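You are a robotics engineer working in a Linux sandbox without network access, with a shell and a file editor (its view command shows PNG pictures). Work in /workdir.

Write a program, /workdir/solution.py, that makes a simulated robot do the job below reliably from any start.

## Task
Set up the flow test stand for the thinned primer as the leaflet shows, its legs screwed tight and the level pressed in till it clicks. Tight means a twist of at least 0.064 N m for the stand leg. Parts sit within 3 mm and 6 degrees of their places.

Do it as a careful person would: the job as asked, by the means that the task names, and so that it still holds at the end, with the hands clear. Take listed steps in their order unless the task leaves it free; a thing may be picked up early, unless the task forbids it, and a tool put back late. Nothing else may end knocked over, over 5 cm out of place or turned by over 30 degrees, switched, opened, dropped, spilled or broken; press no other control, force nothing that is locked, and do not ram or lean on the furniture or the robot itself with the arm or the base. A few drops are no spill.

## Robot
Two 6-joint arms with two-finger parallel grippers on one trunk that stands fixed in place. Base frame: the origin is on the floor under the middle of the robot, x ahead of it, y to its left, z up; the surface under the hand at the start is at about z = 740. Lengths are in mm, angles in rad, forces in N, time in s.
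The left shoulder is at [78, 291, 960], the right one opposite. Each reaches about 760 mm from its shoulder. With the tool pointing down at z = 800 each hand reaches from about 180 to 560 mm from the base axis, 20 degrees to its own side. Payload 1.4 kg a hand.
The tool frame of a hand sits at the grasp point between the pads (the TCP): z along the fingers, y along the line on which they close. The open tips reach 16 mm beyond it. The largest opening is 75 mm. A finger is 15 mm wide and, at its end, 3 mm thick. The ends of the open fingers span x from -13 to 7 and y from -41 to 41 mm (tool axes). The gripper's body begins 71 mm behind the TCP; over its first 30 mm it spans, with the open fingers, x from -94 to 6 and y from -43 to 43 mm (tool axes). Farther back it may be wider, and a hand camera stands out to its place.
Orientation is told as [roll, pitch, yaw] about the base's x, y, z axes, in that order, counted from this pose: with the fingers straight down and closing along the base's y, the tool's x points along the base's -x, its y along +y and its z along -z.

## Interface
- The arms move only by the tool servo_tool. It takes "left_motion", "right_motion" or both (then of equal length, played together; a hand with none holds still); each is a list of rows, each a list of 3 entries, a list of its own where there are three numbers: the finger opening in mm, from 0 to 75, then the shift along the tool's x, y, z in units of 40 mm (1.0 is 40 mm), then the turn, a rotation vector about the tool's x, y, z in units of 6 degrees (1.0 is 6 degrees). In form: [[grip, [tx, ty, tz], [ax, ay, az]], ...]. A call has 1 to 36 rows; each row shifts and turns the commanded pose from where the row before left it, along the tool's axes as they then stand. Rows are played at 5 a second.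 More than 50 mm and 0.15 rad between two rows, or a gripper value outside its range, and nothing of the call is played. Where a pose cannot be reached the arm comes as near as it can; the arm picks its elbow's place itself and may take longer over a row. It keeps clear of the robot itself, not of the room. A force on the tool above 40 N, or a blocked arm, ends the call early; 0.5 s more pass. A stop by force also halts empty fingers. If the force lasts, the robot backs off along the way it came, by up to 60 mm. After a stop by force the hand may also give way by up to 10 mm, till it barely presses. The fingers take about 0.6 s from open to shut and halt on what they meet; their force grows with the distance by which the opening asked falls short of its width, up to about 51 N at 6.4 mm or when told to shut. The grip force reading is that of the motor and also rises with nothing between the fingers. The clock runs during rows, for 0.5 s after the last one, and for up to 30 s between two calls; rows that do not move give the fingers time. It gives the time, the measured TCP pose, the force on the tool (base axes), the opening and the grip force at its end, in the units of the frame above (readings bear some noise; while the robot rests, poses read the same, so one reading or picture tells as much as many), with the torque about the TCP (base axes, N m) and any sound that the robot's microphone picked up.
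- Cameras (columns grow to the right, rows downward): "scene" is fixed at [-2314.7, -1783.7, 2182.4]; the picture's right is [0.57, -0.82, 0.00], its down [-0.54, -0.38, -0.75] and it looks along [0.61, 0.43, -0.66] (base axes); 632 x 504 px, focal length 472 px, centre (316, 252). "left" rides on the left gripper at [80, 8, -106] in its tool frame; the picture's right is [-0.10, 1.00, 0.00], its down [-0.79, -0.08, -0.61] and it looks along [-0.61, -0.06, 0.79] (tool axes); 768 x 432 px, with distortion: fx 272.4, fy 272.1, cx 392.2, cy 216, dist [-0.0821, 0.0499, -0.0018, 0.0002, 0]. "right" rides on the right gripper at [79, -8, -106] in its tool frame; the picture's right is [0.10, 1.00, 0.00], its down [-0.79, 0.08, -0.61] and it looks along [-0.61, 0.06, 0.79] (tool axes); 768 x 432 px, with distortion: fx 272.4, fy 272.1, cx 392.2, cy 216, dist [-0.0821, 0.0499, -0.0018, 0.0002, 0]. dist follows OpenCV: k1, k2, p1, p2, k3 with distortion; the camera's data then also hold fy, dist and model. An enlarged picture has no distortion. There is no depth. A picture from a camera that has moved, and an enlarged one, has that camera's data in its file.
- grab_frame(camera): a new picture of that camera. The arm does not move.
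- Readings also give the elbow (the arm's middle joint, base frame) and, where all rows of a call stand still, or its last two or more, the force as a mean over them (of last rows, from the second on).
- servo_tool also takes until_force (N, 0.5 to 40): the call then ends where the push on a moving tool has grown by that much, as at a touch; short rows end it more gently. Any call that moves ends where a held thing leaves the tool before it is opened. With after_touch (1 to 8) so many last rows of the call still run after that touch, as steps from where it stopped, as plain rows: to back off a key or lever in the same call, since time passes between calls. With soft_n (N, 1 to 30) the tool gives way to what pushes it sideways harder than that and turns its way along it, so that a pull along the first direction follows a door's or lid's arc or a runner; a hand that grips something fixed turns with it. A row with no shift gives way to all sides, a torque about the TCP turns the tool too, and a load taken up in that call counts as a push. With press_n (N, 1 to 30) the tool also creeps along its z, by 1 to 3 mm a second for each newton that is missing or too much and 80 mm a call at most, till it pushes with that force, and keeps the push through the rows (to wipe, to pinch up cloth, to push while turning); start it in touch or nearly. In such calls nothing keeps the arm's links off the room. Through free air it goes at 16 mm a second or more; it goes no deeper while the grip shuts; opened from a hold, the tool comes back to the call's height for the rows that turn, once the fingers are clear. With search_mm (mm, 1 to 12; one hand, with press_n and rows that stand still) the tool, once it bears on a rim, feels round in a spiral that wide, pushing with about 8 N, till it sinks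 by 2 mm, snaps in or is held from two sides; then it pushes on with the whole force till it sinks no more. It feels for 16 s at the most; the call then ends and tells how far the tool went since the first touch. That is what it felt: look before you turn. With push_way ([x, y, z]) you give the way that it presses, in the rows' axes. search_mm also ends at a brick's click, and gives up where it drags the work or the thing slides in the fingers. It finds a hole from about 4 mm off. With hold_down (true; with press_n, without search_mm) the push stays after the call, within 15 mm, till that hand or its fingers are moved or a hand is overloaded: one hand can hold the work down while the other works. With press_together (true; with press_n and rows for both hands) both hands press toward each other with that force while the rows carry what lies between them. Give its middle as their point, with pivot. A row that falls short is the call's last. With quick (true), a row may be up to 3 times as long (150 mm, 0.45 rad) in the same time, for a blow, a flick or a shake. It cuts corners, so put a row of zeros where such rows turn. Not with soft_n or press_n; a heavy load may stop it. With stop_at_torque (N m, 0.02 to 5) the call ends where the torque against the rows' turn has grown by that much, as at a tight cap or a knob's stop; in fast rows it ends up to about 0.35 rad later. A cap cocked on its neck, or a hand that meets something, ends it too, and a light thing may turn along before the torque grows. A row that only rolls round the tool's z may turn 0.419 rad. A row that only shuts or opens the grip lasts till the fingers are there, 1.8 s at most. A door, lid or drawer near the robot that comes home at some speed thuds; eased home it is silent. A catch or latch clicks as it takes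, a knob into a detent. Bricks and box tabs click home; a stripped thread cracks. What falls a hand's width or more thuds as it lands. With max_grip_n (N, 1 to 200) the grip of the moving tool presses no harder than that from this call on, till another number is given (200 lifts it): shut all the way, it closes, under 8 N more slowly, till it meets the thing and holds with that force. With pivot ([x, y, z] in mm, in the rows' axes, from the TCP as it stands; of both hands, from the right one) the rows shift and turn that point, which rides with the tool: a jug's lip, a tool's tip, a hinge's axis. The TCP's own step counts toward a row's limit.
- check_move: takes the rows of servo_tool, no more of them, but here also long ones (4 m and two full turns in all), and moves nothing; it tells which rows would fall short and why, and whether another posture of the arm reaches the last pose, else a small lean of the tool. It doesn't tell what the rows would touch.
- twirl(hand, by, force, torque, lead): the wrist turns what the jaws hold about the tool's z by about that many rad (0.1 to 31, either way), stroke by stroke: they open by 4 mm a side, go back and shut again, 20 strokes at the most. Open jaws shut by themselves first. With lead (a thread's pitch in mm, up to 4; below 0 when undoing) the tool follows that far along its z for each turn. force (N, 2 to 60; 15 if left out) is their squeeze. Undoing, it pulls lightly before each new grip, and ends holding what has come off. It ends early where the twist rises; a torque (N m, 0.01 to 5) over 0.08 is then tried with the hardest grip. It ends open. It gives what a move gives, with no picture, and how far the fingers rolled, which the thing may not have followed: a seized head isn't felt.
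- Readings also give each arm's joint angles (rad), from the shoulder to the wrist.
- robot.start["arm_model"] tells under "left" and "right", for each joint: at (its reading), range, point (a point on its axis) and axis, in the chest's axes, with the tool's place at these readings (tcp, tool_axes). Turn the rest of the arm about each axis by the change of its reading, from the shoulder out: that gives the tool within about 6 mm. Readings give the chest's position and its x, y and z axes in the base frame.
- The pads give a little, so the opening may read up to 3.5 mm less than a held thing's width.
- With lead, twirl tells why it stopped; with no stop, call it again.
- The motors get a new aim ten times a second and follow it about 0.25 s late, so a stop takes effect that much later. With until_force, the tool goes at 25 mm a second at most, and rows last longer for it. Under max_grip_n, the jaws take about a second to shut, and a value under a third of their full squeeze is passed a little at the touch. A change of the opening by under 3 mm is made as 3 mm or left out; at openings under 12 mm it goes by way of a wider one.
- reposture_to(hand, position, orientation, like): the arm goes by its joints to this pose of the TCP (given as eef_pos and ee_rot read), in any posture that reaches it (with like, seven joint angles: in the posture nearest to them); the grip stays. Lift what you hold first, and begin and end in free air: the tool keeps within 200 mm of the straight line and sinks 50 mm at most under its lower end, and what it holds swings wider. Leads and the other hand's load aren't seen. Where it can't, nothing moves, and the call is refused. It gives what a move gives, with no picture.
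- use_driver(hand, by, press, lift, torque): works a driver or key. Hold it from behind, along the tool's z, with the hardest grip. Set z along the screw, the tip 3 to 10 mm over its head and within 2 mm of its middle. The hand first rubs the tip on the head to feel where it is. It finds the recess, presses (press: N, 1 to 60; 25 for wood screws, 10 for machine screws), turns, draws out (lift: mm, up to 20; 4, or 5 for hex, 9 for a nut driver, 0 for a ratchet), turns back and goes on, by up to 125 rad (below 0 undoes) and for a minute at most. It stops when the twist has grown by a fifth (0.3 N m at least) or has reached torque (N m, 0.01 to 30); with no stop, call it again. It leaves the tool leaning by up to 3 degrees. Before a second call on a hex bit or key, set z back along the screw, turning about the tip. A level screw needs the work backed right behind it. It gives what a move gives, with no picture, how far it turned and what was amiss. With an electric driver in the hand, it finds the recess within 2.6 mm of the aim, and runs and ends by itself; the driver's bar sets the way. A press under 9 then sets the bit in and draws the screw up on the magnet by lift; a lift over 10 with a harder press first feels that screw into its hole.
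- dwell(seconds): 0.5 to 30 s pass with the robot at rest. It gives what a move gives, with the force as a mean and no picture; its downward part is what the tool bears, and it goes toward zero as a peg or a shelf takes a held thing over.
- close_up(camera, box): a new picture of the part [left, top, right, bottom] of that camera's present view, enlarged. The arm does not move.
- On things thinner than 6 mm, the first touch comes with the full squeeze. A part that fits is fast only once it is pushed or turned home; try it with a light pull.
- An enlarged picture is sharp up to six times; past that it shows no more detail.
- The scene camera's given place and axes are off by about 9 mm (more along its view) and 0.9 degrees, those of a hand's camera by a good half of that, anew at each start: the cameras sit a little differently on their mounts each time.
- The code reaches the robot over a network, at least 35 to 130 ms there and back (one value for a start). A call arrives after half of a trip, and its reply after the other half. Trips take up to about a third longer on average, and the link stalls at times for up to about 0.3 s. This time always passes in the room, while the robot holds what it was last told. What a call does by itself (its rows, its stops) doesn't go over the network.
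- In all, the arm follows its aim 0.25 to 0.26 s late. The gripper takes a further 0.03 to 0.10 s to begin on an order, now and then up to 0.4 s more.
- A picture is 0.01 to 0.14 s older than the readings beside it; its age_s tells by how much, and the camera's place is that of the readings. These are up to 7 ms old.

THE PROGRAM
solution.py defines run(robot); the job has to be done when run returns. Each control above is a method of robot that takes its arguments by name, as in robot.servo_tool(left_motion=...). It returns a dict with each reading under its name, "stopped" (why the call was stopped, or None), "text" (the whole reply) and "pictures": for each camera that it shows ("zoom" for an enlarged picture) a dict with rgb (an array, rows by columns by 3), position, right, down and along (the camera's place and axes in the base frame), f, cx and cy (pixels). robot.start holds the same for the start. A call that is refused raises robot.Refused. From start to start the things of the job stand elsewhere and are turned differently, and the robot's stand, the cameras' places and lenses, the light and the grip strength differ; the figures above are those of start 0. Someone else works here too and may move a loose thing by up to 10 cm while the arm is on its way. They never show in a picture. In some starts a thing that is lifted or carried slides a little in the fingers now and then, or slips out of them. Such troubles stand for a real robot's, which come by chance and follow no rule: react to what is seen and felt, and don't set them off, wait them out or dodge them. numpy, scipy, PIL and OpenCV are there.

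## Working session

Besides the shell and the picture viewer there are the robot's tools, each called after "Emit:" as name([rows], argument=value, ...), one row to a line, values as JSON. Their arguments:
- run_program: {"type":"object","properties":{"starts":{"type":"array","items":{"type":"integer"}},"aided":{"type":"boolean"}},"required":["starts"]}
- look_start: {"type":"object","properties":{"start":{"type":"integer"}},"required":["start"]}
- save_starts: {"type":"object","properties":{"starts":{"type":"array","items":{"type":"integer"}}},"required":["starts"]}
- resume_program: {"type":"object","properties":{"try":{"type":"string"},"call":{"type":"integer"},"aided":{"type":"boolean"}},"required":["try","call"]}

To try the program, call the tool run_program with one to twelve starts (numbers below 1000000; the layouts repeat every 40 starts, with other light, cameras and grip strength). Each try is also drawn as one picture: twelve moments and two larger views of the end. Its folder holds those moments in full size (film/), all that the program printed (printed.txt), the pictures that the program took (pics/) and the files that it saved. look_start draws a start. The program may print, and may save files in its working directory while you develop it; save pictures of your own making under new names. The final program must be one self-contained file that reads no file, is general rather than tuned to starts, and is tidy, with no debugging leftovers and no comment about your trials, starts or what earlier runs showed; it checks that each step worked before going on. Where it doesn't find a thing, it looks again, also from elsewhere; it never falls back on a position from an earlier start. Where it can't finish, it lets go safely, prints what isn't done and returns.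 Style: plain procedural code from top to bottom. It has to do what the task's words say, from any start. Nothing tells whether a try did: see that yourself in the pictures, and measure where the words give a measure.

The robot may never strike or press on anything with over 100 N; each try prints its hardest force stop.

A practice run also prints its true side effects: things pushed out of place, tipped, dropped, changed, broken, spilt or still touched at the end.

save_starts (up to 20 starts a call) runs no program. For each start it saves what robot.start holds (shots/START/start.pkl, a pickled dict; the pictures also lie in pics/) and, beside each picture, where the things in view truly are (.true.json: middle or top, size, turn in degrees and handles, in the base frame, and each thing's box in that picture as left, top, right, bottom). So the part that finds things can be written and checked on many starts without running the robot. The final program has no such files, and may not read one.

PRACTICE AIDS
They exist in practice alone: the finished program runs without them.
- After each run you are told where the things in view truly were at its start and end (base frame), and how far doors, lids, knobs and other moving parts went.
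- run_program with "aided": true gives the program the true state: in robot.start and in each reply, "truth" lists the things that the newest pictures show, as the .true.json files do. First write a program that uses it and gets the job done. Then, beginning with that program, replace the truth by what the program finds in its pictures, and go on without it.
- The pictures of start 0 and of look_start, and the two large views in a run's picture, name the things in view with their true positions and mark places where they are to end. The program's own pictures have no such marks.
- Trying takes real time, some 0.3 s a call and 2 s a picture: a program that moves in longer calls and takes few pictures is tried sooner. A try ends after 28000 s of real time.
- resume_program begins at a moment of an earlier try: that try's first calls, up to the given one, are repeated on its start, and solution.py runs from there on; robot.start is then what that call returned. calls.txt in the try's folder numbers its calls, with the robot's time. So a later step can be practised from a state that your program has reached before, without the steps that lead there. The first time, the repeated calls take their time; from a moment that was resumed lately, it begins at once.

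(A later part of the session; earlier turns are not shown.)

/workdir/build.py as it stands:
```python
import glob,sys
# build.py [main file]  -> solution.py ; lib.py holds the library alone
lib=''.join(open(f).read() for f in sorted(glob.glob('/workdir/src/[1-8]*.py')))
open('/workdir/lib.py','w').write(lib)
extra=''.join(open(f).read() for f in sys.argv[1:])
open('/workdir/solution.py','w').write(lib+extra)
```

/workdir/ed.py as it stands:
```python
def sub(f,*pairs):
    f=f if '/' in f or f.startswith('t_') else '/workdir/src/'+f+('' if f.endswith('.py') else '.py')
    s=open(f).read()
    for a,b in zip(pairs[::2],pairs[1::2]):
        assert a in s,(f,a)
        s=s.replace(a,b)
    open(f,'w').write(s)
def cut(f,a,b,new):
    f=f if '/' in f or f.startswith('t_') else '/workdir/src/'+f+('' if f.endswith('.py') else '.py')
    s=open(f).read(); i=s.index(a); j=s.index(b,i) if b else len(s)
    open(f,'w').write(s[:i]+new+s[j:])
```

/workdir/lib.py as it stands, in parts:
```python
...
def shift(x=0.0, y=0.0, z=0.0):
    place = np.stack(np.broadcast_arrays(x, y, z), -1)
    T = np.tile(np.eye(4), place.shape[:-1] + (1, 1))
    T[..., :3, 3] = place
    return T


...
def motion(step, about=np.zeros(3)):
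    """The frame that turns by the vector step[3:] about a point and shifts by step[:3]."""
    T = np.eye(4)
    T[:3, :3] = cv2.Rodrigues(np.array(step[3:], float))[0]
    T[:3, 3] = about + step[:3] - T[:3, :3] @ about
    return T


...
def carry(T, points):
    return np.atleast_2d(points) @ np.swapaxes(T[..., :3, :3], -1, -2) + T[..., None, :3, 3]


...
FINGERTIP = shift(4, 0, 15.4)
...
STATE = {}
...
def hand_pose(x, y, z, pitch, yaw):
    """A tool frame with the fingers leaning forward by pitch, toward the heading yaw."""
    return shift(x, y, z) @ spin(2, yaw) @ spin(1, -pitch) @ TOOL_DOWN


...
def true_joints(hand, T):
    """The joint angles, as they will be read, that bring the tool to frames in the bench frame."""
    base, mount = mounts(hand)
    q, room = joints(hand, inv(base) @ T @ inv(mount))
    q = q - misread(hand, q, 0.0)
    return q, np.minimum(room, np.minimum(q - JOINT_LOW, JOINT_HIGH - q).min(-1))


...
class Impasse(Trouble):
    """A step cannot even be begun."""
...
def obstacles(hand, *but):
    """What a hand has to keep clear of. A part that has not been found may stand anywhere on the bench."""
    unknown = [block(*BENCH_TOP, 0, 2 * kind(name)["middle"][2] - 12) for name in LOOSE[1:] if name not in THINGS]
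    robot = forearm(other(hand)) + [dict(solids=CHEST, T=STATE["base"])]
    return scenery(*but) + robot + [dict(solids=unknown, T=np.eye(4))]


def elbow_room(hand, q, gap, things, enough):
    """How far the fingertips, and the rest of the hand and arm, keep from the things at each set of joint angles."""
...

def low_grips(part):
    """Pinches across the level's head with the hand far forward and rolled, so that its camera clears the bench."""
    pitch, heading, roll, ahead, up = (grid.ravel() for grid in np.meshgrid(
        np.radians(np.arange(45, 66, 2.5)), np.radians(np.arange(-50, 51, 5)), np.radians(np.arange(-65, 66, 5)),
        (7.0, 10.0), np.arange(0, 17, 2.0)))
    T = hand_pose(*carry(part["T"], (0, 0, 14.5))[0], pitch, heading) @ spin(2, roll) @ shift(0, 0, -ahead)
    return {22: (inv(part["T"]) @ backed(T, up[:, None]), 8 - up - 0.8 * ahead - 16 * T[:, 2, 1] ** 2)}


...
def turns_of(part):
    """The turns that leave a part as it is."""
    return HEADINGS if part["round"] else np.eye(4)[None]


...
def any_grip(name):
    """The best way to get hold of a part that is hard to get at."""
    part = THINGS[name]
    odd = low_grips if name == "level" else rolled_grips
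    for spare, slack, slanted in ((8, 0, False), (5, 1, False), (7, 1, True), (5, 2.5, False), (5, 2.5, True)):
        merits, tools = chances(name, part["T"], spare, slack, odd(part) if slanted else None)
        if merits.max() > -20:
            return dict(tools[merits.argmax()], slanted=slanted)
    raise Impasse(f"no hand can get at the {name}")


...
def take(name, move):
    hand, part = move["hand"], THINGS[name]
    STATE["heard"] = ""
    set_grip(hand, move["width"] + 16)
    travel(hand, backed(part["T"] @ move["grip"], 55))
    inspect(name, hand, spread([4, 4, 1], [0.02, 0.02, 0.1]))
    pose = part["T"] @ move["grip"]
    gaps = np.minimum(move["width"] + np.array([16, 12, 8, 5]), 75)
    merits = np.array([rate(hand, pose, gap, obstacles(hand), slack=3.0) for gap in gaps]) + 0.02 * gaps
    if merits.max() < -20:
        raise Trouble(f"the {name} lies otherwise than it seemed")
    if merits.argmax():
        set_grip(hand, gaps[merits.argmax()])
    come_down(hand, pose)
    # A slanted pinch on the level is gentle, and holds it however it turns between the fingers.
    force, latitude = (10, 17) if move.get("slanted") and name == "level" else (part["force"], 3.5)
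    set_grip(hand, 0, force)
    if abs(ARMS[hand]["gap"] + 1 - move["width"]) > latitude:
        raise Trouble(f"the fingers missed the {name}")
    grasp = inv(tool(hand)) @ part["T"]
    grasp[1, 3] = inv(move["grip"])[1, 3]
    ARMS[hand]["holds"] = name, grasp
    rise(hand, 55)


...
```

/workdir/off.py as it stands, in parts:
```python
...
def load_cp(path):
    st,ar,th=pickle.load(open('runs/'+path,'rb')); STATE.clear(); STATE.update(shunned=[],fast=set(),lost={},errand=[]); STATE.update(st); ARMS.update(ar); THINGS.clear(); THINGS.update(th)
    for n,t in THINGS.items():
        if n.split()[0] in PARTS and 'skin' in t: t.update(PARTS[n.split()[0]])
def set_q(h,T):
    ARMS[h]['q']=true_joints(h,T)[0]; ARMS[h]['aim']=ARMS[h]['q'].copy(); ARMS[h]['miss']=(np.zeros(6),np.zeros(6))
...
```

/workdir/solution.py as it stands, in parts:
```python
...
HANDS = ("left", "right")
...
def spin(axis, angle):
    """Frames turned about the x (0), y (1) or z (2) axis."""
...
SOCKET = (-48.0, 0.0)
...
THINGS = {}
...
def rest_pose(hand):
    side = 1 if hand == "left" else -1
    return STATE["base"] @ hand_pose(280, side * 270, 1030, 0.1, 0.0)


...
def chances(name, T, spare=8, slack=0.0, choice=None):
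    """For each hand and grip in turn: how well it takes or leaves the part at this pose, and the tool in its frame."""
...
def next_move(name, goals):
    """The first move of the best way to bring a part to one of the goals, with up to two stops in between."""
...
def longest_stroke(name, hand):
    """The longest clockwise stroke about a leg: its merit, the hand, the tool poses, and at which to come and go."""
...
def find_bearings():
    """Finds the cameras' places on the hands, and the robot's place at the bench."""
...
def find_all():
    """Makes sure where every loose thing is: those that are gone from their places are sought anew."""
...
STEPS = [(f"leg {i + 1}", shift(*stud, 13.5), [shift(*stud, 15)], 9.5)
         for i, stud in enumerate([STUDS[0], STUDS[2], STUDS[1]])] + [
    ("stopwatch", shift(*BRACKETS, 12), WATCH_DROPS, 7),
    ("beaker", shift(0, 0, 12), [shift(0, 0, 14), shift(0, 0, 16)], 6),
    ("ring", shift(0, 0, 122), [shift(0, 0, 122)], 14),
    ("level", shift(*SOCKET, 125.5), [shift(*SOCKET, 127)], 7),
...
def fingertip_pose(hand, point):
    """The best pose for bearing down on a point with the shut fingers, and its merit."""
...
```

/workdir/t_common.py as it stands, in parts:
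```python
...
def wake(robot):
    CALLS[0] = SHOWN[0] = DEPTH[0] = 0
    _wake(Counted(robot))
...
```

Emit:
run_program(starts=[30,31,32,33,34,35,36,37,38,39])

```text
start 30: the program ran to its end; ended at 1596 s after 823 calls; force stops 0; side effects: none; picture: runs/067_start30/film.png
truly, at the start (base frame, mm): catch beaker middle [301.0, -45.0, 770.0], turned -131.0 degrees; cup ring middle [490.0, 240.0, 763.0], turned -90.0 degrees; flow cup middle [578.0, 61.0, 773.0], turned 127.0 degrees; paint sieve middle [337.0, -305.0, 754.0], turned -68.0 degrees; stopwatch middle [348.0, 101.0, 749.0], turned 132.0 degrees; stand leg middle [330.0, 290.0, 808.0], turned -90.0 degrees; stand leg middle [330.0, 240.0, 808.0], turned -90.0 degrees; stand leg middle [330.0, 190.0, 808.0], turned -90.0 degrees; bubble level middle [359.0, 23.0, 750.0], turned -90.0 degrees; nozzle seal middle [325.0, -410.0, 757.0], turned -90.0 degrees; air cap middle [400.0, -405.0, 767.0], turned -90.0 degrees
truly, at the end (base frame, mm): catch beaker middle [479.0, 50.0, 782.0], turned -106.0 degrees; cup ring middle [481.0, 50.0, 868.0], turned -90.0 degrees; flow cup middle [480.0, 50.0, 853.0], turned 112.0 degrees; paint sieve middle [481.0, 51.0, 888.0], turned 40.0 degrees; stopwatch middle [485.0, -55.0, 761.0], turned -89.0 degrees; stand leg middle [457.0, 99.0, 814.0], turned -120.0 degrees; stand leg middle [457.0, 1.0, 814.0], turned -119.0 degrees; stand leg middle [534.0, 50.0, 814.0], turned -29.0 degrees; bubble level middle [433.0, 50.0, 875.0], turned -57.0 degrees; nozzle seal middle [325.0, -410.0, 757.0], turned -90.0 degrees; air cap middle [400.0, -405.0, 767.0], turned -90.0 degrees; valve stem middle [325.0, -480.0, 773.0],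 turned -90.0 degrees; air baffle middle [400.0, -475.0, 752.0], turned -90.0 degrees; air filter middle [485.0, -425.0, 767.0], turned -90.0 degrees; valve spring middle [325.0, -545.0, 764.0], turned -90.0 degrees; paint nozzle middle [400.0, -545.0, 767.0], turned -90.0 degrees

start 31: the program ran to its end; ended at 1275 s after 767 calls; force stops 0; side effects: none; picture: runs/067_start31/film.png
truly, at the start (base frame, mm): catch beaker middle [486.0, 388.0, 770.0], turned 170.0 degrees; cup ring middle [590.0, 240.0, 763.0], turned -90.0 degrees; flow cup middle [629.0, -258.0, 773.0], turned 66.0 degrees; paint sieve middle [475.0, -278.0, 754.0], turned 76.0 degrees; stopwatch middle [441.0, -32.0, 749.0], turned 109.0 degrees; stand leg middle [430.0, 290.0, 808.0], turned -90.0 degrees; stand leg middle [430.0, 240.0, 808.0], turned -90.0 degrees; stand leg middle [430.0, 190.0, 808.0], turned -90.0 degrees; bubble level middle [418.0, -110.0, 750.0], turned -19.0 degrees; nozzle seal middle [425.0, -410.0, 757.0], turned -90.0 degrees; air cap middle [500.0, -405.0, 767.0], turned -90.0 degrees; valve stem middle [425.0, -480.0, 773.0], turned -90.0 degrees
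truly, at the end (base frame, mm): catch beaker middle [580.0, 50.0, 782.0], turned 138.0 degrees; cup ring middle [581.0, 50.0, 868.0], turned -90.0 degrees; flow cup middle [580.0, 50.0, 853.0], turned 155.0 degrees; paint sieve middle [580.0, 51.0, 888.0], turned 121.0 degrees; stopwatch middle [584.0, -55.0, 761.0], turned -90.0 degrees; stand leg middle [557.0, 99.0, 814.0], turned -120.0 degrees; stand leg middle [557.0, 1.0, 814.0], turned -123.0 degrees; stand leg middle [634.0, 50.0, 814.0], turned -105.0 degrees; bubble level middle [533.0, 50.0, 875.0], turned 12.0 degrees; nozzle seal middle [425.0, -410.0, 757.0], turned -90.0 degrees; valve stem middle [425.0, -480.0, 773.0], turned -90.0 degrees; air cap middle [500.0, -405.0, 767.0], turned -90.0 degrees; valve spring middle [425.0, -545.0, 764.0], turned -90.0 degrees; air baffle middle [500.0, -475.0, 752.0], turned -90.0 degrees; air filter middle [585.0, -425.0, 767.0], turned -90.0 degrees

start 32: the program ran to its end; ended at 1052 s after 587 calls; force stops 0; side effects: none; picture: runs/067_start32/film.png
truly, at the start (base frame, mm): catch beaker middle [305.0, 105.0, 770.0], turned -158.0 degrees; cup ring middle [490.0, 240.0, 763.0], turned -90.0 degrees; flow cup middle [469.0, -116.0, 773.0], turned 144.0 degrees; paint sieve middle [307.0, -268.0, 754.0], turned -85.0 degrees; stopwatch middle [315.0, -28.0, 749.0], turned -65.0 degrees; stand leg middle [330.0, 290.0, 808.0], turned -90.0 degrees; stand leg middle [330.0, 240.0, 808.0], turned -90.0 degrees; stand leg middle [330.0, 190.0, 808.0], turned -90.0 degrees; bubble level middle [638.0, -176.0, 750.0], turned -60.0 degrees; nozzle seal middle [325.0, -410.0, 757.0], turned -90.0 degrees; leaflet middle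 [679.0, 102.0, 873.0], turned -91.0 degrees; air cap middle [400.0, -405.0, 767.0], turned -90.0 degrees
truly, at the end (base frame, mm): catch beaker middle [480.0, 50.0, 782.0], turned 111.0 degrees; cup ring middle [481.0, 50.0, 868.0], turned -90.0 degrees; flow cup middle [481.0, 50.0, 853.0], turned 151.0 degrees; paint sieve middle [481.0, 50.0, 888.0], turned -100.0 degrees; stopwatch middle [484.0, -54.0, 761.0], turned -90.0 degrees; stand leg middle [457.0, 99.0, 814.0], turned -119.0 degrees; stand leg middle [457.0, 1.0, 814.0], turned -119.0 degrees; stand leg middle [534.0, 50.0, 814.0], turned -30.0 degrees; bubble level middle [433.0, 50.0, 875.0], turned -44.0 degrees; nozzle seal middle [325.0, -410.0, 757.0], turned -90.0 degrees; air cap middle [400.0, -405.0, 767.0], turned -90.0 degrees; valve stem middle [325.0, -480.0, 773.0], turned -90.0 degrees; air baffle middle [400.0, -475.0, 752.0], turned -90.0 degrees; air filter middle [485.0, -425.0, 767.0], turned -90.0 degrees; valve spring middle [325.0, -545.0, 764.0], turned -90.0 degrees; paint nozzle middle [400.0, -545.0, 767.0], turned -90.0 degrees

start 33: the program ran to its end; ended at 1437 s after 949 calls; force stops 0; side effects: none; picture: runs/067_start33/film.png
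truly, at the start (base frame, mm): catch beaker middle [461.0, 22.0, 770.0], turned -18.0 degrees; cup ring middle [590.0, 190.0, 763.0], turned -90.0 degrees; flow cup middle [450.0, -352.0, 773.0], turned -157.0 degrees; paint sieve middle [510.0, -240.0, 762.0], turned -90.0 degrees; stopwatch middle [430.0, -89.0, 749.0], turned -119.0 degrees; stand leg middle [430.0, 240.0, 808.0], turned -90.0 degrees; stand leg middle [430.0, 190.0, 808.0], turned -90.0 degrees; stand leg middle [430.0, 140.0, 808.0], turned -90.0 degrees; bubble level middle [391.0, -162.0, 750.0], turned 123.0 degrees; nozzle seal middle [425.0, -460.0, 757.0], turned -90.0 degrees; air cap middle [500.0, -455.0, 767.0], turned -90.0 degrees; valve stem middle [425.0, -530.0, 773.0], turned -90.0 degrees
truly, at the end (base frame, mm): catch beaker middle [580.0, 0.0, 782.0], turned -53.0 degrees; cup ring middle [581.0, 0.0, 868.0], turned -90.0 degrees; flow cup middle [581.0, 1.0, 853.0], turned -136.0 degrees; paint sieve middle [582.0, 1.0, 888.0], turned -60.0 degrees; stopwatch middle [585.0, -105.0, 761.0], turned -89.0 degrees; stand leg middle [557.0, 49.0, 814.0], turned -105.0 degrees; stand leg middle [557.0, -49.0, 814.0], turned -120.0 degrees; stand leg middle [634.0, 0.0, 814.0], turned -105.0 degrees; bubble level middle [533.0, 0.0, 875.0], turned 138.0 degrees; nozzle seal middle [425.0, -460.0, 757.0], turned -90.0 degrees; air cap middle [500.0, -455.0, 767.0], turned -90.0 degrees; valve stem middle [425.0, -530.0, 773.0], turned -90.0 degrees; air baffle middle [500.0, -525.0, 752.0], turned -90.0 degrees; valve spring middle [425.0, -595.0, 764.0], turned -90.0 degrees

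start 34: the program ran to its end; ended at 1082 s after 635 calls; force stops 0; side effects: none; picture: runs/067_start34/film.png
truly, at the start (base frame, mm): catch beaker middle [349.0, 96.0, 770.0], turned 79.0 degrees; cup ring middle [540.0, 240.0, 763.0], turned -90.0 degrees; flow cup middle [724.0, -220.0, 773.0], turned 47.0 degrees; paint sieve middle [333.0, -216.0, 758.0], turned 167.0 degrees; stopwatch middle [421.0, -59.0, 749.0], turned -112.0 degrees; stand leg middle [380.0, 290.0, 808.0], turned -90.0 degrees; stand leg middle [380.0, 240.0, 808.0], turned -90.0 degrees; stand leg middle [380.0, 190.0, 808.0], turned -90.0 degrees; bubble level middle [466.0, -292.0, 750.0], turned -94.0 degrees; nozzle seal middle [375.0, -410.0, 757.0], turned -90.0 degrees; air cap middle [450.0, -405.0, 767.0], turned -90.0 degrees; valve stem middle [375.0, -480.0, 773.0], turned -90.0 degrees; air filter middle [535.0, -425.0, 767.0], turned -90.0 degrees; air baffle middle [450.0, -475.0, 752.0], turned -90.0 degrees
truly, at the end (base frame, mm): catch beaker middle [529.0, 51.0, 782.0], turned 71.0 degrees; cup ring middle [531.0, 50.0, 868.0], turned -90.0 degrees; flow cup middle [530.0, 50.0, 853.0], turned 78.0 degrees; paint sieve middle [530.0, 50.0, 888.0], turned 138.0 degrees; stopwatch middle [536.0, -55.0, 761.0], turned -90.0 degrees; stand leg middle [507.0, 99.0, 814.0], turned -120.0 degrees; stand leg middle [507.0, 1.0, 814.0], turned -120.0 degrees; stand leg middle [584.0, 50.0, 814.0], turned -105.0 degrees; bubble level middle [483.0, 50.0, 875.0], turned -49.0 degrees; nozzle seal middle [375.0, -410.0, 757.0], turned -90.0 degrees; air cap middle [450.0, -405.0, 767.0], turned -90.0 degrees; valve stem middle [375.0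, -480.0, 773.0], turned -90.0 degrees; air baffle middle [450.0, -475.0, 752.0], turned -90.0 degrees; valve spring middle [375.0, -545.0, 764.0], turned -90.0 degrees; air filter middle [535.0, -425.0, 767.0], turned -90.0 degrees; paint nozzle middle [450.0, -545.0, 767.0], turned -90.0 degrees

start 35: the program ran to its end; ended at 1043 s after 592 calls; force stops 0; side effects: none; picture: runs/067_start35/film.png
truly, at the start (base frame, mm): catch beaker middle [252.0, 81.0, 770.0], turned 54.0 degrees; cup ring middle [440.0, 290.0, 763.0], turned -90.0 degrees; flow cup middle [470.0, -68.0, 773.0], turned 169.0 degrees; paint sieve middle [361.0, -240.0, 754.0], turned 85.0 degrees; stopwatch middle [295.0, -21.0, 749.0], turned 49.0 degrees; stand leg middle [280.0, 340.0, 808.0], turned -90.0 degrees; stand leg middle [280.0, 290.0, 808.0], turned -90.0 degrees; stand leg middle [280.0, 240.0, 808.0], turned -90.0 degrees; bubble level middle [236.0, -110.0, 750.0], turned 117.0 degrees; air cap middle [350.0, -355.0, 767.0], turned -90.0 degrees; nozzle seal middle [275.0, -360.0, 757.0], turned -90.0 degrees; valve stem middle [275.0, -430.0, 773.0], turned -90.0 degrees; air filter middle [435.0, -375.0, 767.0], turned -90.0 degrees; air baffle middle [350.0, -425.0, 752.0], turned -90.0 degrees; valve spring middle [275.0, -495.0, 764.0], turned -90.0 degrees; paint nozzle middle [350.0, -495.0, 767.0], turned -90.0 degrees
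truly, at the end (base frame, mm): catch beaker middle [429.0, 100.0, 782.0], turned 69.0 degrees; cup ring middle [431.0, 100.0, 868.0], turned -90.0 degrees; flow cup middle [431.0, 99.0, 853.0], turned 154.0 degrees; paint sieve middle [430.0, 100.0, 888.0], turned -160.0 degrees; stopwatch middle [434.0, -4.0, 761.0], turned -90.0 degrees; stand leg middle [407.0, 149.0, 814.0], turned -165.0 degrees; stand leg middle [407.0, 51.0, 814.0], turned -165.0 degrees; stand leg middle [484.0, 100.0, 814.0], turned -136.0 degrees; bubble level middle [383.0, 100.0, 875.0], turned 88.0 degrees; air cap middle [350.0, -355.0, 767.0], turned -90.0 degrees; nozzle seal middle [275.0, -360.0, 757.0], turned -90.0 degrees; valve stem middle [275.0, -430.0, 773.0], turned -90.0 degrees; air filter middle [435.0, -375.0, 767.0], turned -90.0 degrees; air baffle middle [350.0, -425.0, 752.0], turned -90.0 degrees; valve spring middle [275.0, -495.0, 764.0], turned -90.0 degrees; paint nozzle middle [350.0, -495.0, 767.0], turned -90.0 degrees

start 36: the program ran to its end; ended at 1409 s after 840 calls; force stops 0; side effects: none; picture: runs/067_start36/film.png
truly, at the start (base frame, mm): catch beaker middle [423.0, 52.0, 770.0], turned 40.0 degrees; cup ring middle [590.0, 190.0, 763.0], turned -90.0 degrees; flow cup middle [560.0, -162.0, 773.0], turned 32.0 degrees; paint sieve middle [433.0, -84.0, 754.0], turned -111.0 degrees; stopwatch middle [508.0, -364.0, 749.0], turned -70.0 degrees; stand leg middle [430.0, 240.0, 808.0], turned -90.0 degrees; stand leg middle [430.0, 190.0, 808.0], turned -90.0 degrees; stand leg middle [430.0, 140.0, 808.0], turned -90.0 degrees; bubble level middle [344.0, -198.0, 750.0], turned -74.0 degrees; nozzle seal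 middle [425.0, -460.0, 757.0], turned -90.0 degrees; air cap middle [500.0, -455.0, 767.0], turned -90.0 degrees; valve stem middle [425.0, -530.0, 773.0], turned -90.0 degrees; air baffle middle [500.0, -525.0, 752.0], turned -90.0 degrees; air filter middle [585.0, -475.0, 767.0], turned -90.0 degrees; valve spring middle [425.0, -595.0, 764.0], turned -90.0 degrees
truly, at the end (base frame, mm): catch beaker middle [580.0, 1.0, 782.0], turned 57.0 degrees; cup ring middle [581.0, 0.0, 868.0], turned -90.0 degrees; flow cup middle [580.0, 0.0, 853.0], turned 47.0 degrees; paint sieve middle [580.0, 1.0, 888.0], turned -108.0 degrees; stopwatch middle [585.0, -106.0, 761.0], turned -90.0 degrees; stand leg middle [557.0, 49.0, 814.0], turned -105.0 degrees; stand leg middle [557.0, -49.0, 814.0], turned -120.0 degrees; stand leg middle [634.0, 0.0, 814.0], turned -105.0 degrees; bubble level middle [533.0, 0.0, 875.0], turned -99.0 degrees; nozzle seal middle [425.0, -460.0, 757.0], turned -90.0 degrees; air cap middle [500.0, -455.0, 767.0], turned -90.0 degrees; valve stem middle [425.0, -530.0, 773.0], turned -90.0 degrees; air baffle middle [500.0, -525.0, 752.0], turned -90.0 degrees; valve spring middle [425.0, -595.0, 764.0], turned -90.0 degrees

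start 37: the program ran to its end; ended at 975 s after 566 calls; force stops 0; side effects: none; picture: runs/067_start37/film.png
truly, at the start (base frame, mm): catch beaker middle [356.0, 28.0, 770.0], turned -15.0 degrees; cup ring middle [490.0, 240.0, 763.0], turned -90.0 degrees; flow cup middle [514.0, -253.0, 773.0], turned -42.0 degrees; paint sieve middle [343.0, -134.0, 758.0], turned -173.0 degrees; stopwatch middle [318.0, -44.0, 749.0], turned -82.0 degrees; stand leg middle [330.0, 290.0, 808.0], turned -90.0 degrees; stand leg middle [330.0, 240.0, 808.0], turned -90.0 degrees; stand leg middle [330.0, 190.0, 808.0], turned -90.0 degrees; bubble level middle [698.0, -141.0, 750.0], turned 89.0 degrees; nozzle seal middle [325.0, -410.0, 757.0], turned -90.0 degrees; air cap middle [400.0, -405.0, 767.0], turned -90.0 degrees; leaflet middle [715.0, 162.0, 873.0], turned -93.0 degrees; valve stem middle [325.0, -480.0, 773.0], turned -90.0 degrees
truly, at the end (base frame, mm): catch beaker middle [480.0, 50.0, 782.0], turned -119.0 degrees; cup ring middle [481.0, 50.0, 868.0], turned -90.0 degrees; flow cup middle [481.0, 50.0, 853.0], turned -59.0 degrees; paint sieve middle [481.0, 49.0, 888.0], turned -129.0 degrees; stopwatch middle [485.0, -54.0, 761.0], turned -91.0 degrees; stand leg middle [457.0, 99.0, 814.0], turned -120.0 degrees; stand leg middle [457.0, 1.0, 814.0], turned -120.0 degrees; stand leg middle [534.0, 50.0, 814.0], turned -30.0 degrees; bubble level middle [433.0, 50.0, 875.0], turned 105.0 degrees; nozzle seal middle [325.0, -410.0, 757.0], turned -90.0 degrees; air cap middle [400.0, -405.0, 767.0], turned -90.0 degrees; valve stem middle [325.0, -480.0, 773.0], turned -90.0 degrees; air filter middle [485.0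, -425.0, 767.0], turned -90.0 degrees; air baffle middle [400.0, -475.0, 752.0], turned -90.0 degrees; valve spring middle [325.0, -545.0, 764.0], turned -90.0 degrees; paint nozzle middle [400.0, -545.0, 767.0], turned -90.0 degrees

start 38: the program ran to its end; ended at 1101 s after 651 calls; force stops 0; side effects: none; picture: runs/067_start38/film.png
truly, at the start (base frame, mm): catch beaker middle [384.0, 151.0, 770.0], turned 174.0 degrees; cup ring middle [540.0, 290.0, 763.0], turned -90.0 degrees; flow cup middle [354.0, -203.0, 773.0], turned 112.0 degrees; paint sieve middle [452.0, -209.0, 754.0], turned 90.0 degrees; stopwatch middle [384.0, 63.0, 749.0], turned -32.0 degrees; stand leg middle [380.0, 340.0, 808.0], turned -90.0 degrees; stand leg middle [380.0, 290.0, 808.0], turned -90.0 degrees; stand leg middle [380.0, 240.0, 808.0], turned -90.0 degrees; bubble level middle [584.0, -249.0, 750.0], turned 160.0 degrees; nozzle seal middle [375.0, -360.0, 757.0], turned -90.0 degrees; air cap middle [450.0, -355.0, 767.0], turned -90.0 degrees; valve stem middle [375.0, -430.0, 773.0], turned -90.0 degrees
truly, at the end (base frame, mm): catch beaker middle [530.0, 101.0, 782.0], turned -170.0 degrees; cup ring middle [530.0, 100.0, 868.0], turned -90.0 degrees; flow cup middle [530.0, 100.0, 853.0], turned 158.0 degrees; paint sieve middle [530.0, 101.0, 888.0], turned 114.0 degrees; stopwatch middle [535.0, -4.0, 761.0], turned -90.0 degrees; stand leg middle [507.0, 149.0, 814.0], turned -120.0 degrees; stand leg middle [507.0, 51.0, 814.0], turned -120.0 degrees; stand leg middle [584.0, 100.0, 814.0], turned -105.0 degrees; bubble level middle [482.0, 100.0, 875.0], turned -156.0 degrees; nozzle seal middle [375.0, -360.0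, 757.0], turned -90.0 degrees; valve stem middle [375.0, -430.0, 773.0], turned -90.0 degrees; air cap middle [450.0, -355.0, 767.0], turned -90.0 degrees; air baffle middle [450.0, -425.0, 752.0], turned -90.0 degrees; valve spring middle [375.0, -495.0, 764.0], turned -90.0 degrees; air filter middle [535.0, -375.0, 767.0], turned -90.0 degrees; paint nozzle middle [450.0, -495.0, 767.0], turned -90.0 degrees

start 39: the program ran to its end; ended at 229 s after 131 calls; force stops 0; side effects: none; picture: runs/067_start39/film.png
truly, at the start (base frame, mm): catch beaker middle [500.0, 76.0, 770.0], turned -67.0 degrees; cup ring middle [640.0, 240.0, 763.0], turned -90.0 degrees; flow cup middle [465.0, -29.0, 773.0], turned 52.0 degrees; paint sieve middle [774.0, -245.0, 754.0], turned -175.0 degrees; stopwatch middle [461.0, -299.0, 749.0], turned 171.0 degrees; stand leg middle [480.0, 290.0, 808.0], turned -90.0 degrees; stand leg middle [480.0, 240.0, 808.0], turned -90.0 degrees; stand leg middle [480.0, 190.0, 808.0], turned -90.0 degrees; bubble level middle [425.0, 49.0, 750.0], turned -61.0 degrees; nozzle seal middle [475.0, -410.0, 757.0], turned -90.0 degrees; air cap middle [550.0, -405.0, 767.0], turned -90.0 degrees; valve stem middle [475.0, -480.0, 773.0], turned -90.0 degrees
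truly, at the end (base frame, mm): catch beaker middle [500.0, 76.0, 770.0], turned -67.0 degrees; cup ring middle [640.0, 240.0, 763.0], turned -90.0 degrees; flow cup middle [465.0, -29.0, 773.0], turned 52.0 degrees; paint sieve middle [774.0, -245.0, 754.0], turned -175.0 degrees; stopwatch middle [461.0, -299.0, 749.0], turned 171.0 degrees; stand leg middle [480.0, 290.0, 808.0], turned -90.0 degrees; stand leg middle [480.0, 240.0, 808.0], turned -90.0 degrees; stand leg middle [480.0, 190.0, 808.0], turned -90.0 degrees; bubble level middle [425.0, 49.0, 750.0], turned -61.0 degrees; nozzle seal middle [475.0, -410.0, 757.0], turned -90.0 degrees; valve stem middle [475.0, -480.0, 773.0], turned -90.0 degrees; air cap middle [550.0, -405.0, 767.0], turned -90.0 degrees; valve spring middle [475.0, -545.0, 764.0], turned -90.0 degrees; air baffle middle [550.0, -475.0, 752.0], turned -90.0 degrees
Stopped, because no hand can get at the sieve. Not done: leg 1, leg 2, leg 3, stopwatch, beaker, ring, level, cup, sieve.
```

View /workdir/runs/067_start39/film.png

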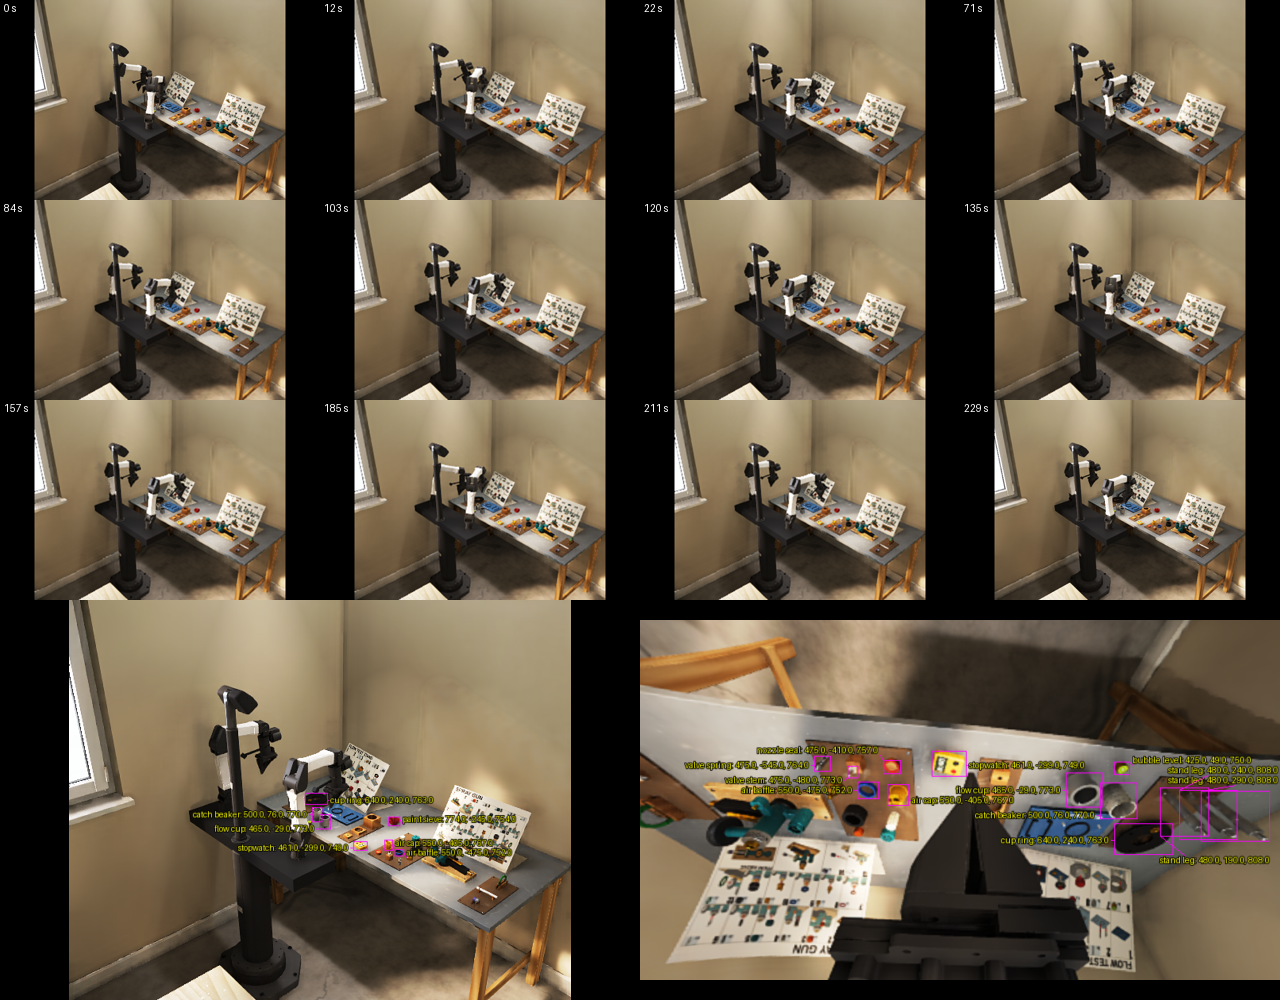

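```bash
cd /workdir; cp solution.py solution_v67.py; cat > t_first.py <<'E'

def run(robot):
    wake(robot)
    find_bearings(); find_all()
E
python3 build.py t_common.py t_first.py; sed -n 30,70p off.py
```

```text
        p=at(l); out.append(locate([p],*((5,40) if i<2 else (3,8)))); pics.append(p)
    if verbose: print(s,ok,np.array(out),b0,inv(STATE['base'])[:3,3],np.degrees(step_between(np.eye(4),STATE['base'])[3:]),'faint %.2f'%pics[0]['faint'],'%.1fs'%(time.time()-t))
    return pics
def fresh():
    for name, solids in (("plate", BASE_PLATE), ("leg tray", LEG_TRAY), ("holders", HOLDER_STRIP), ("gun tray", GUN_TRAY)):
        THINGS[name] = dict(solids=solids, T=np.eye(4), fixed=True, board=True)
    THINGS.update(room=dict(solids=ROOM, T=np.eye(4)), gun=dict(solids=SPRAY_GUN, T=np.eye(4)),rests=dict(solids=RESTS,T=np.eye(4))); STATE.setdefault("first survey",([],[]))
def restore(s):
    pics,st,ar,th=pickle.load(open('/tmp/sv%d.pkl'%s,'rb')); STATE.clear(); STATE.update(shunned=[],fast=set(),lost={},errand=[]); STATE.update(st); ARMS.update(ar); THINGS.clear(); THINGS.update(th); fresh(); return pics
def truth(s):
    out={}; legs=set()
    for f in glob.glob('shots/%d/pics/*.true.json'%(s%40)):
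        for t in json.load(open(f))['things']:
            if t['name']=='stand leg': legs.add(tuple(t['centre']))
            else: out[t['name']]=t
    o=np.array(out['cup ring']['centre'])-[10,190,23]
    for t in out.values(): t['at']=np.array(t['centre'])-o
    out['origin']=o
    return out
if __name__=='__main__':
    for s in STARTS:
        pics=survey(s); pickle.dump((pics,{k:v for k,v in STATE.items() if k!='robot'},ARMS,THINGS),open('/tmp/sv%d.pkl'%s,'wb'))

def load_cp(path):
    st,ar,th=pickle.load(open('runs/'+path,'rb')); STATE.clear(); STATE.update(shunned=[],fast=set(),lost={},errand=[]); STATE.update(st); ARMS.update(ar); THINGS.clear(); THINGS.update(th)
    for n,t in THINGS.items():
        if n.split()[0] in PARTS and 'skin' in t: t.update(PARTS[n.split()[0]])
def set_q(h,T):
    ARMS[h]['q']=true_joints(h,T)[0]; ARMS[h]['aim']=ARMS[h]['q'].copy(); ARMS[h]['miss']=(np.zeros(6),np.zeros(6))
def load_survey(path):
    pics,Ts,lens=pickle.load(open('runs/'+path,'rb'))
    THINGS.clear(); fresh(); STATE.setdefault('whim',0); STATE.update(shunned=[],lost={n:np.zeros(3) for n in LOOSE})
    for n,(T,fixed,placed) in Ts.items():
        if n.split()[0] in PARTS and n!='leg tray': THINGS[n]=dict(PARTS[n.split()[0]],T=T,fixed=fixed,placed=placed)
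    for h in HANDS: ARMS[h]=dict(lens=lens[h])
    for pic in pics: pic['tones']=cv2.GaussianBlur(np.sqrt(pic["rgb"].astype(np.float32) + 4), (0, 0), 0.8)
    return pics
```

Emit:
run_program(starts=[39], aided=true)

```text
start 39: the program ran to its end; ended at 33 s after 30 calls; force stops 0; side effects: none; picture: runs/068_start39/film.png
truly, at the start (base frame, mm): catch beaker middle [500.0, 76.0, 770.0], turned -67.0 degrees; cup ring middle [640.0, 240.0, 763.0], turned -90.0 degrees; flow cup middle [465.0, -29.0, 773.0], turned 52.0 degrees; paint sieve middle [774.0, -245.0, 754.0], turned -175.0 degrees; stopwatch middle [461.0, -299.0, 749.0], turned 171.0 degrees; stand leg middle [480.0, 290.0, 808.0], turned -90.0 degrees; stand leg middle [480.0, 240.0, 808.0], turned -90.0 degrees; stand leg middle [480.0, 190.0, 808.0], turned -90.0 degrees; bubble level middle [425.0, 49.0, 750.0], turned -61.0 degrees; nozzle seal middle [475.0, -410.0, 757.0], turned -90.0 degrees; air cap middle [550.0, -405.0, 767.0], turned -90.0 degrees; valve stem middle [475.0, -480.0, 773.0], turned -90.0 degrees
truly, at the end (base frame, mm): catch beaker middle [500.0, 76.0, 770.0], turned -67.0 degrees; cup ring middle [640.0, 240.0, 763.0], turned -90.0 degrees; flow cup middle [465.0, -29.0, 773.0], turned 52.0 degrees; paint sieve middle [774.0, -245.0, 754.0], turned -175.0 degrees; stopwatch middle [461.0, -299.0, 749.0], turned 171.0 degrees; stand leg middle [480.0, 290.0, 808.0], turned -90.0 degrees; stand leg middle [480.0, 240.0, 808.0], turned -90.0 degrees; stand leg middle [480.0, 190.0, 808.0], turned -90.0 degrees; bubble level middle [425.0, 49.0, 750.0], turned -61.0 degrees; nozzle seal middle [475.0, -410.0, 757.0], turned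 -90.0 degrees; air cap middle [550.0, -405.0, 767.0], turned -90.0 degrees; valve stem middle [475.0, -480.0, 773.0], turned -90.0 degrees; air baffle middle [550.0, -475.0, 752.0], turned -90.0 degrees; air filter middle [635.0, -425.0, 767.0], turned -90.0 degrees; valve spring middle [475.0, -545.0, 764.0], turned -90.0 degrees; paint nozzle middle [550.0, -545.0, 767.0], turned -90.0 degrees
```

```bash
cd /workdir; cp solution_v67.py solution.py; cat runs/068_start39/log.txt; cat > r39.py <<'E'
from off import *
load_cp('068_start39/cp_30.pkl')
for h in HANDS: set_q(h,rest_pose(h))
def desc(T):
    h = np.arctan2(-T[0, 1], T[1, 1]); M = spin(2, -h) @ T
    return "p%d h%d" % (np.degrees(np.arctan2(M[0, 2], -M[2, 2])), np.degrees(h))
for name,place,goals,lead in STEPS:
    part=THINGS[name]
    m,t=chances(name,part['T']); e=np.array([chances(name,g)[0] for g in goals]).max(0)
    mv=next_move(name,goals)
    print(name,'start %.1f'%m.max(),t[m.argmax()]['hand'],desc(part['T']@t[m.argmax()]['grip']),'end %.1f'%e.max(), 'move',mv and (mv['hand'],mv['final'],desc(part['T']@mv['grip'])))
    part['T']=place
    if name.startswith('leg'):
        for h in HANDS:
            r=longest_stroke(name,h); print('   stroke',h,len(r[2]))
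    if name=='level':
        for h in HANDS:
            r=fingertip_pose(h,(*SOCKET,147)); print('   press',h,r[0],desc(r[2]))
E
python3 r39.py
```

```text
find_bearings c0 t0
find_all c8 t8
 search leaflet (252.9 70.9 0.1 t3 h-12) 2s
 search sieve (145.2 -295.5 -0.9 t1 h144) 2s
 search stopwatch (-168.4 -348.6 0.1 t1 h-98) 2s
 search ring (9.7 190.1 17.3 t0 h0) 1s
 search leg 1 (-150.4 140.3 5.5 t0 h0) 1s
 search leg 2 (-150.4 190.3 5.6 t0 h0) 0s
 search leg 3 (-150.4 240.2 6.1 t0 h-0) 1s
 search beaker (-130.0 26.4 2.2 t0 h0) 4s
 search cup (-164.8 -78.4 0.2 t0 h-0) 2s
 search level (-204.8 -1.4 0.2 t2 h-0) 2s
placed: []
== checkpoint found c30 t32 mem 334
leg 1 start 5.8 left p19 h-15 end 5.3 move ('left', True, 'p59 h-15')
   stroke left 5
   stroke right 1
leg 2 start 5.8 left p19 h-15 end 5.5 move ('left', True, 'p49 h-15')
   stroke left 10
   stroke right 9
leg 3 start 5.8 left p19 h0 end 5.6 move ('left', True, 'p39 h0')
   stroke left 13
   stroke right 3
stopwatch start 5.0 right p10 h-8 end 4.0 move ('right', False, 'p10 h-8')
beaker start 5.4 left p20 h-30 end 3.6 move ('left', True, 'p50 h-45')
ring start 5.0 left p29 h0 end 4.6 move ('left', True, 'p39 h0')
level start 5.3 left p-20 h75 end 4.9 move ('left', True, 'p39 h-44')
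   press left 0.6266914603838099 p35 h-29
   press right -0.8511766135481682 p45 h29
cup start 5.4 right p20 h44 end 4.8 move ('left', True, 'p49 h-45')
sieve start -98.0 left p-29 h143 end 4.8 move None
```

```bash
cd /workdir; cat > r39b.py <<'E'
from off import *
load_cp('068_start39/cp_30.pkl')
for h in HANDS: set_q(h,rest_pose(h))
part=THINGS['sieve']; c=part['T'][:3,3]; hand='right'
print(carry(inv(STATE['base']),c), STATE['errors'][33:].round(3))
things=obstacles(hand,'sieve')
for roll in (0,10,20):
 for pitch in np.arange(48,63,2.0):
  out=[]
  for depth in (3,5,7):
    best=None
    for heading in np.arange(-20,21,2.5):
     for r in {roll,-roll}:
      short=np.arange(-6,25,1.0)
      T=hand_pose(c[0],c[1],28-depth,np.radians(pitch),np.radians(heading))@spin(2,np.radians(r))@inv(FINGERTIP)
      T=shift(-short*np.cos(np.radians(heading)),-short*np.sin(np.radians(heading)),0)@T
      q,room=true_joints(hand,T)
      i=np.argmax(room>0.0)
      if room[i]<=0: continue
      tips,body=elbow_room(hand,q[i:i+1],66,things,(10,15))
      key=(min(body[0],1.5)*10-short[i],short[i],heading,round(float(body[0]),1))
      if best is None or key>best: best=key
    out.append('d%d short %.0f h%.0f body %.1f'%(depth,*best[1:]) if best else '-')
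  print(roll,pitch,' | '.join(out))
E
python3 r39b.py; grep -rn "CAMERA = " src_v41/*.py | head -2
```

```text
[[ 769.85 -242.5   741.07]] [-0.    0.   -0.01  0.03  0.01  0.06  0.    0.   -0.    0.   -0.   -0.    0.    0.   -0.   -0.   -0.    0.   -0.   -0.17 -0.12 -0.2  -0.08 -0.09 -0.   -0.01  0.  ]
0 48.0 d3 short 24 h5 body 8.6 | d5 short 24 h5 body 6.6 | d7 short 24 h5 body 5.4
0 50.0 d3 short 17 h8 body 8.2 | d5 short 17 h8 body 6.2 | d7 short 17 h8 body 5.7
0 52.0 d3 short 10 h8 body 8.8 | d5 short 10 h8 body 7.3 | d7 short 10 h8 body 6.8
0 54.0 d3 short 3 h5 body 5.2 | d5 short 3 h5 body 3.2 | d7 short 4 h10 body 7.1
0 56.0 d3 short -3 h8 body 5.3 | d5 short -3 h8 body 3.6 | d7 short -3 h8 body 1.6
0 58.0 d3 short -6 h8 body 0.2 | d5 short -6 h5 body -1.8 | d7 short -6 h2 body -3.8
0 60.0 d3 short -6 h2 body -5.1 | d5 short -6 h2 body -7.1 | d7 short -6 h2 body -9.1
0 62.0 d3 short -6 h2 body -10.5 | d5 short -6 h2 body -12.5 | d7 short -6 h2 body -14.5
10 48.0 d3 short 24 h8 body 2.7 | d5 short 24 h5 body 5.7 | d7 short 24 h5 body 5.7
10 50.0 d3 short 17 h5 body 1.6 | d5 short 17 h8 body 6.1 | d7 short 17 h8 body 6.1
10 52.0 d3 short 9 h8 body 2.2 | d5 short 9 h8 body 2.2 | d7 short 9 h8 body 1.6
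10 54.0 d3 short 3 h12 body 3.1 | d5 short 3 h5 body 3.5 | d7 short 3 h5 body 3.5
10 56.0 d3 short -4 h10 body 3.5 | d5 short -4 h8 body 1.5 | d7 short -4 h8 body -0.5
10 58.0 d3 short -6 h5 body -2.0 | d5 short -6 h5 body -4.0 | d7 short -6 h-5 body -6.0
10 60.0 d3 short -6 h0 body -7.4 | d5 short -6 h-2 body -9.4 | d7 short -6 h-2 body -11.4
10 62.0 d3 short -6 h-2 body -12.8 | d5 short -6 h-2 body -14.8 | d7 short -6 h-2 body -16.8
20 48.0 d3 short 22 h2 body 3.9 | d5 short 21 h-2 body 1.9 | d7 short 23 h5 body 2.5
20 50.0 d3 short 17 h8 body 2.3 | d5 short 18 h10 body 2.4 | d7 short 18 h10 body 2.4
20 52.0 d3 short 11 h10 body 1.4 | d5 short 11 h10 body 1.4 | d7 short 11 h10 body 1.4
20 54.0 d3 short 4 h0 body 1.4 | d5 short 4 h0 body 1.4 | d7 short 4 h0 body 1.4
20 56.0 d3 short -6 h10 body 2.1 | d5 short -6 h10 body 1.9 | d7 short -6 h10 body -0.1
20 58.0 d3 short -6 h8 body -1.5 | d5 short -6 h-2 body -3.5 | d7 short -6 h-2 body -5.5
20 60.0 d3 short -6 h-5 body -6.9 | d5 short -6 h-5 body -8.9 | d7 short -6 h-2 body -10.9
20 62.0 d3 short -6 h-5 body -12.3 | d5 short -6 h-5 body -14.3 | d7 short -6 h-5 body -16.3
src_v41/20_drawings.py:73:CAMERA = [block(-20, 75, -13, 13, -128, -116, False), block(68, 106, -24, 24, -141, -103, False)]
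```

```bash
cd /workdir; python3 - <<'E'
from ed import *
sub('55_planning','''def low_grips(part):''','''def far_grips(part):
    """The usual grips with the hand a little flatter and drawn back to its very tips, for the longest reach."""
    changes = [(FINGERTIP @ motion([0.6 * back, 0, -0.8 * back, 0, pitch, 0]) @ inv(FINGERTIP), back)
               for pitch in (0.04, 0.08, 0.12) for back in (0, 3, 6, 9)]
    tips, backs = (np.array(column) for column in zip(*changes))
    turns = (turns_of(part)[:, None] @ spin(2, np.radians([-5, 0, 5]))).reshape(-1, 1, 1, 4, 4)
    return {width: ((turns @ G[:, None] @ tips).reshape(-1, 4, 4), np.tile(hold[:, None] - 0.25 * backs, (len(turns), 1)).ravel())
            for width, (G, hold) in part["grips"].items()}


def low_grips(part):''')
cut('55_planning','''    odd = low_grips if name''','''    raise Impasse(f"no hand can get at''','''    odd = low_grips if name == "level" else rolled_grips
    for spare, slack, choice in ((8, 0, None), (5, 1, None), (7, 1, odd), (8, 1, far_grips),
                                 (5, 2.5, None), (5, 2.5, odd), (5, 2.5, far_grips)):
        merits, tools = chances(name, part["T"], spare, slack, choice and choice(part))
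        if merits.max() > -20:
            return dict(tools[merits.argmax()], slanted=choice is low_grips)
''')
sub('70_handling','if move.get("slanted") and name == "level" else','if move.get("slanted") else')
E
python3 build.py t_common.py; cat > r39c.py <<'E'
from off import *
import resource
load_cp('068_start39/cp_30.pkl')
for h in HANDS: set_q(h,rest_pose(h))
def desc(T):
    h = np.arctan2(-T[0, 1], T[1, 1]); M = spin(2, -h) @ T
    return "p%d h%d" % (np.degrees(np.arctan2(M[0, 2], -M[2, 2])), np.degrees(h))
part=THINGS['sieve']; T0=part['T']
for dx in (-15,-8,0,4,8,12,16):
    part['T']=shift(dx,0,0)@T0; t=time.time()
    try:
        m=any_grip('sieve'); T=part['T']@m['grip']; q,room=true_joints(m['hand'],T)
        print(dx,m['hand'],desc(T),'tip',(T@FINGERTIP)[:3,3]-part['T'][:3,3]*[1,1,0],'room %.3f'%room,elbow_room(m['hand'],q[None],66,obstacles(m['hand']),(10,15)),'%.0fs'%(time.time()-t),resource.getrusage(0).ru_maxrss//1024)
    except Trouble as e: print(dx,e,'%.0fs'%(time.time()-t))
E
python3 r39c.py
```

```text
-15 right p55 h8 tip [ 3.3   0.52 22.33] room 0.195 (array([4.]), array([2.64])) 1s 235
-8 right p55 h8 tip [ 3.3   0.52 22.33] room 0.090 (array([4.]), array([4.55])) 1s 249
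0 right p55 h8 tip [-5.53 -0.87 21.25] room 0.103 (array([4.]), array([3.47])) 1s 250
4 right p55 h8 tip [-5.53 -0.87 21.25] room 0.042 (array([4.]), array([3.47])) 2s 250
8 no hand can get at the sieve 2s
12 no hand can get at the sieve 2s
16 no hand can get at the sieve 2s
```

```bash
cd /workdir; python3 - <<'E'
from ed import *
cut('55_planning','def far_grips(part):','def low_grips(part):','''def far_grips(part):
    """The usual grips with the hand a little flatter and drawn back to its very tips, for the longest reach."""
    turns = (turns_of(part)[:, None] @ spin(2, np.radians([-5, 0, 5]))).reshape(-1, 1, 1, 4, 4)
    flatter = FINGERTIP @ spin(1, np.array([[0.04], [0.08], [0.12]])) @ inv(FINGERTIP)
    found = {}
    for width, (G, hold) in part["grips"].items():
        T, holds = part["T"] @ turns @ G @ flatter, np.tile(hold, len(turns) * len(flatter))
        T, backs = T.reshape(-1, 4, 4), width * np.linspace(0, 0.24, 5)
        found[width] = (np.concatenate([inv(part["T"]) @ shift(*back * np.cross(Z, T[:, :3, 1]).T) @ T for back in backs]),
                        np.concatenate([holds - 0.25 * back for back in backs]))
    return found


''')
sub('55_planning','''        found[width] = (np.concatenate([inv(part["T"]) @ shift(*back * np.cross(Z, T[:, :3, 1]).T) @ T for back in backs]),
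                        np.concatenate([holds - 0.25 * back for back in backs]))
''','''        drawn = np.concatenate([shift(*back * np.cross(Z, T[:, :3, 1]).T) @ T for back in backs])
        found[width] = inv(part["T"]) @ drawn, (holds - 0.25 * backs[:, None]).ravel()
''')
E
python3 build.py t_common.py; python3 r39c.py; cat > r39d.py <<'E'
from off import *
import resource
load_cp('068_start39/cp_30.pkl')
for h in HANDS: set_q(h,rest_pose(h))
for name in ('stopwatch','beaker','cup','level','leg 1','ring'):
    part=THINGS[name]; t=time.time(); m,tl=chances(name,part['T'],8,1,far_grips(part)); print(name,len(tl),m.max(),'%.0fs'%(time.time()-t),resource.getrusage(0).ru_maxrss//1024,flush=True)
E
python3 r39d.py
```

```text
-15 right p55 h8 tip [ 3.3   0.52 22.33] room 0.195 (array([4.]), array([2.64])) 2s 272
-8 right p55 h8 tip [ 3.3   0.52 22.33] room 0.090 (array([4.]), array([4.55])) 2s 289
0 right p55 h8 tip [-3.58 -0.57 22.33] room 0.074 (array([4.]), array([4.55])) 1s 291
4 right p55 h8 tip [-10.45  -1.65  22.33] room 0.118 (array([4.55]), array([4.55])) 1s 291
8 right p55 h8 tip [-10.45  -1.65  22.33] room 0.057 (array([4.55]), array([4.55])) 3s 293
12 no hand can get at the sieve 2s
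16 no hand can get at the sieve 2s
stopwatch 71280 5.032837203531174 5s 124
beaker 829440 5.433493624140914 27s 596
cup 276480 5.391909196439114 12s 599
level 276480 5.141011678874639 20s 599
leg 1 324000 5.771167428132049 18s 599
ring 142560 4.994082960486573 3s 599
```

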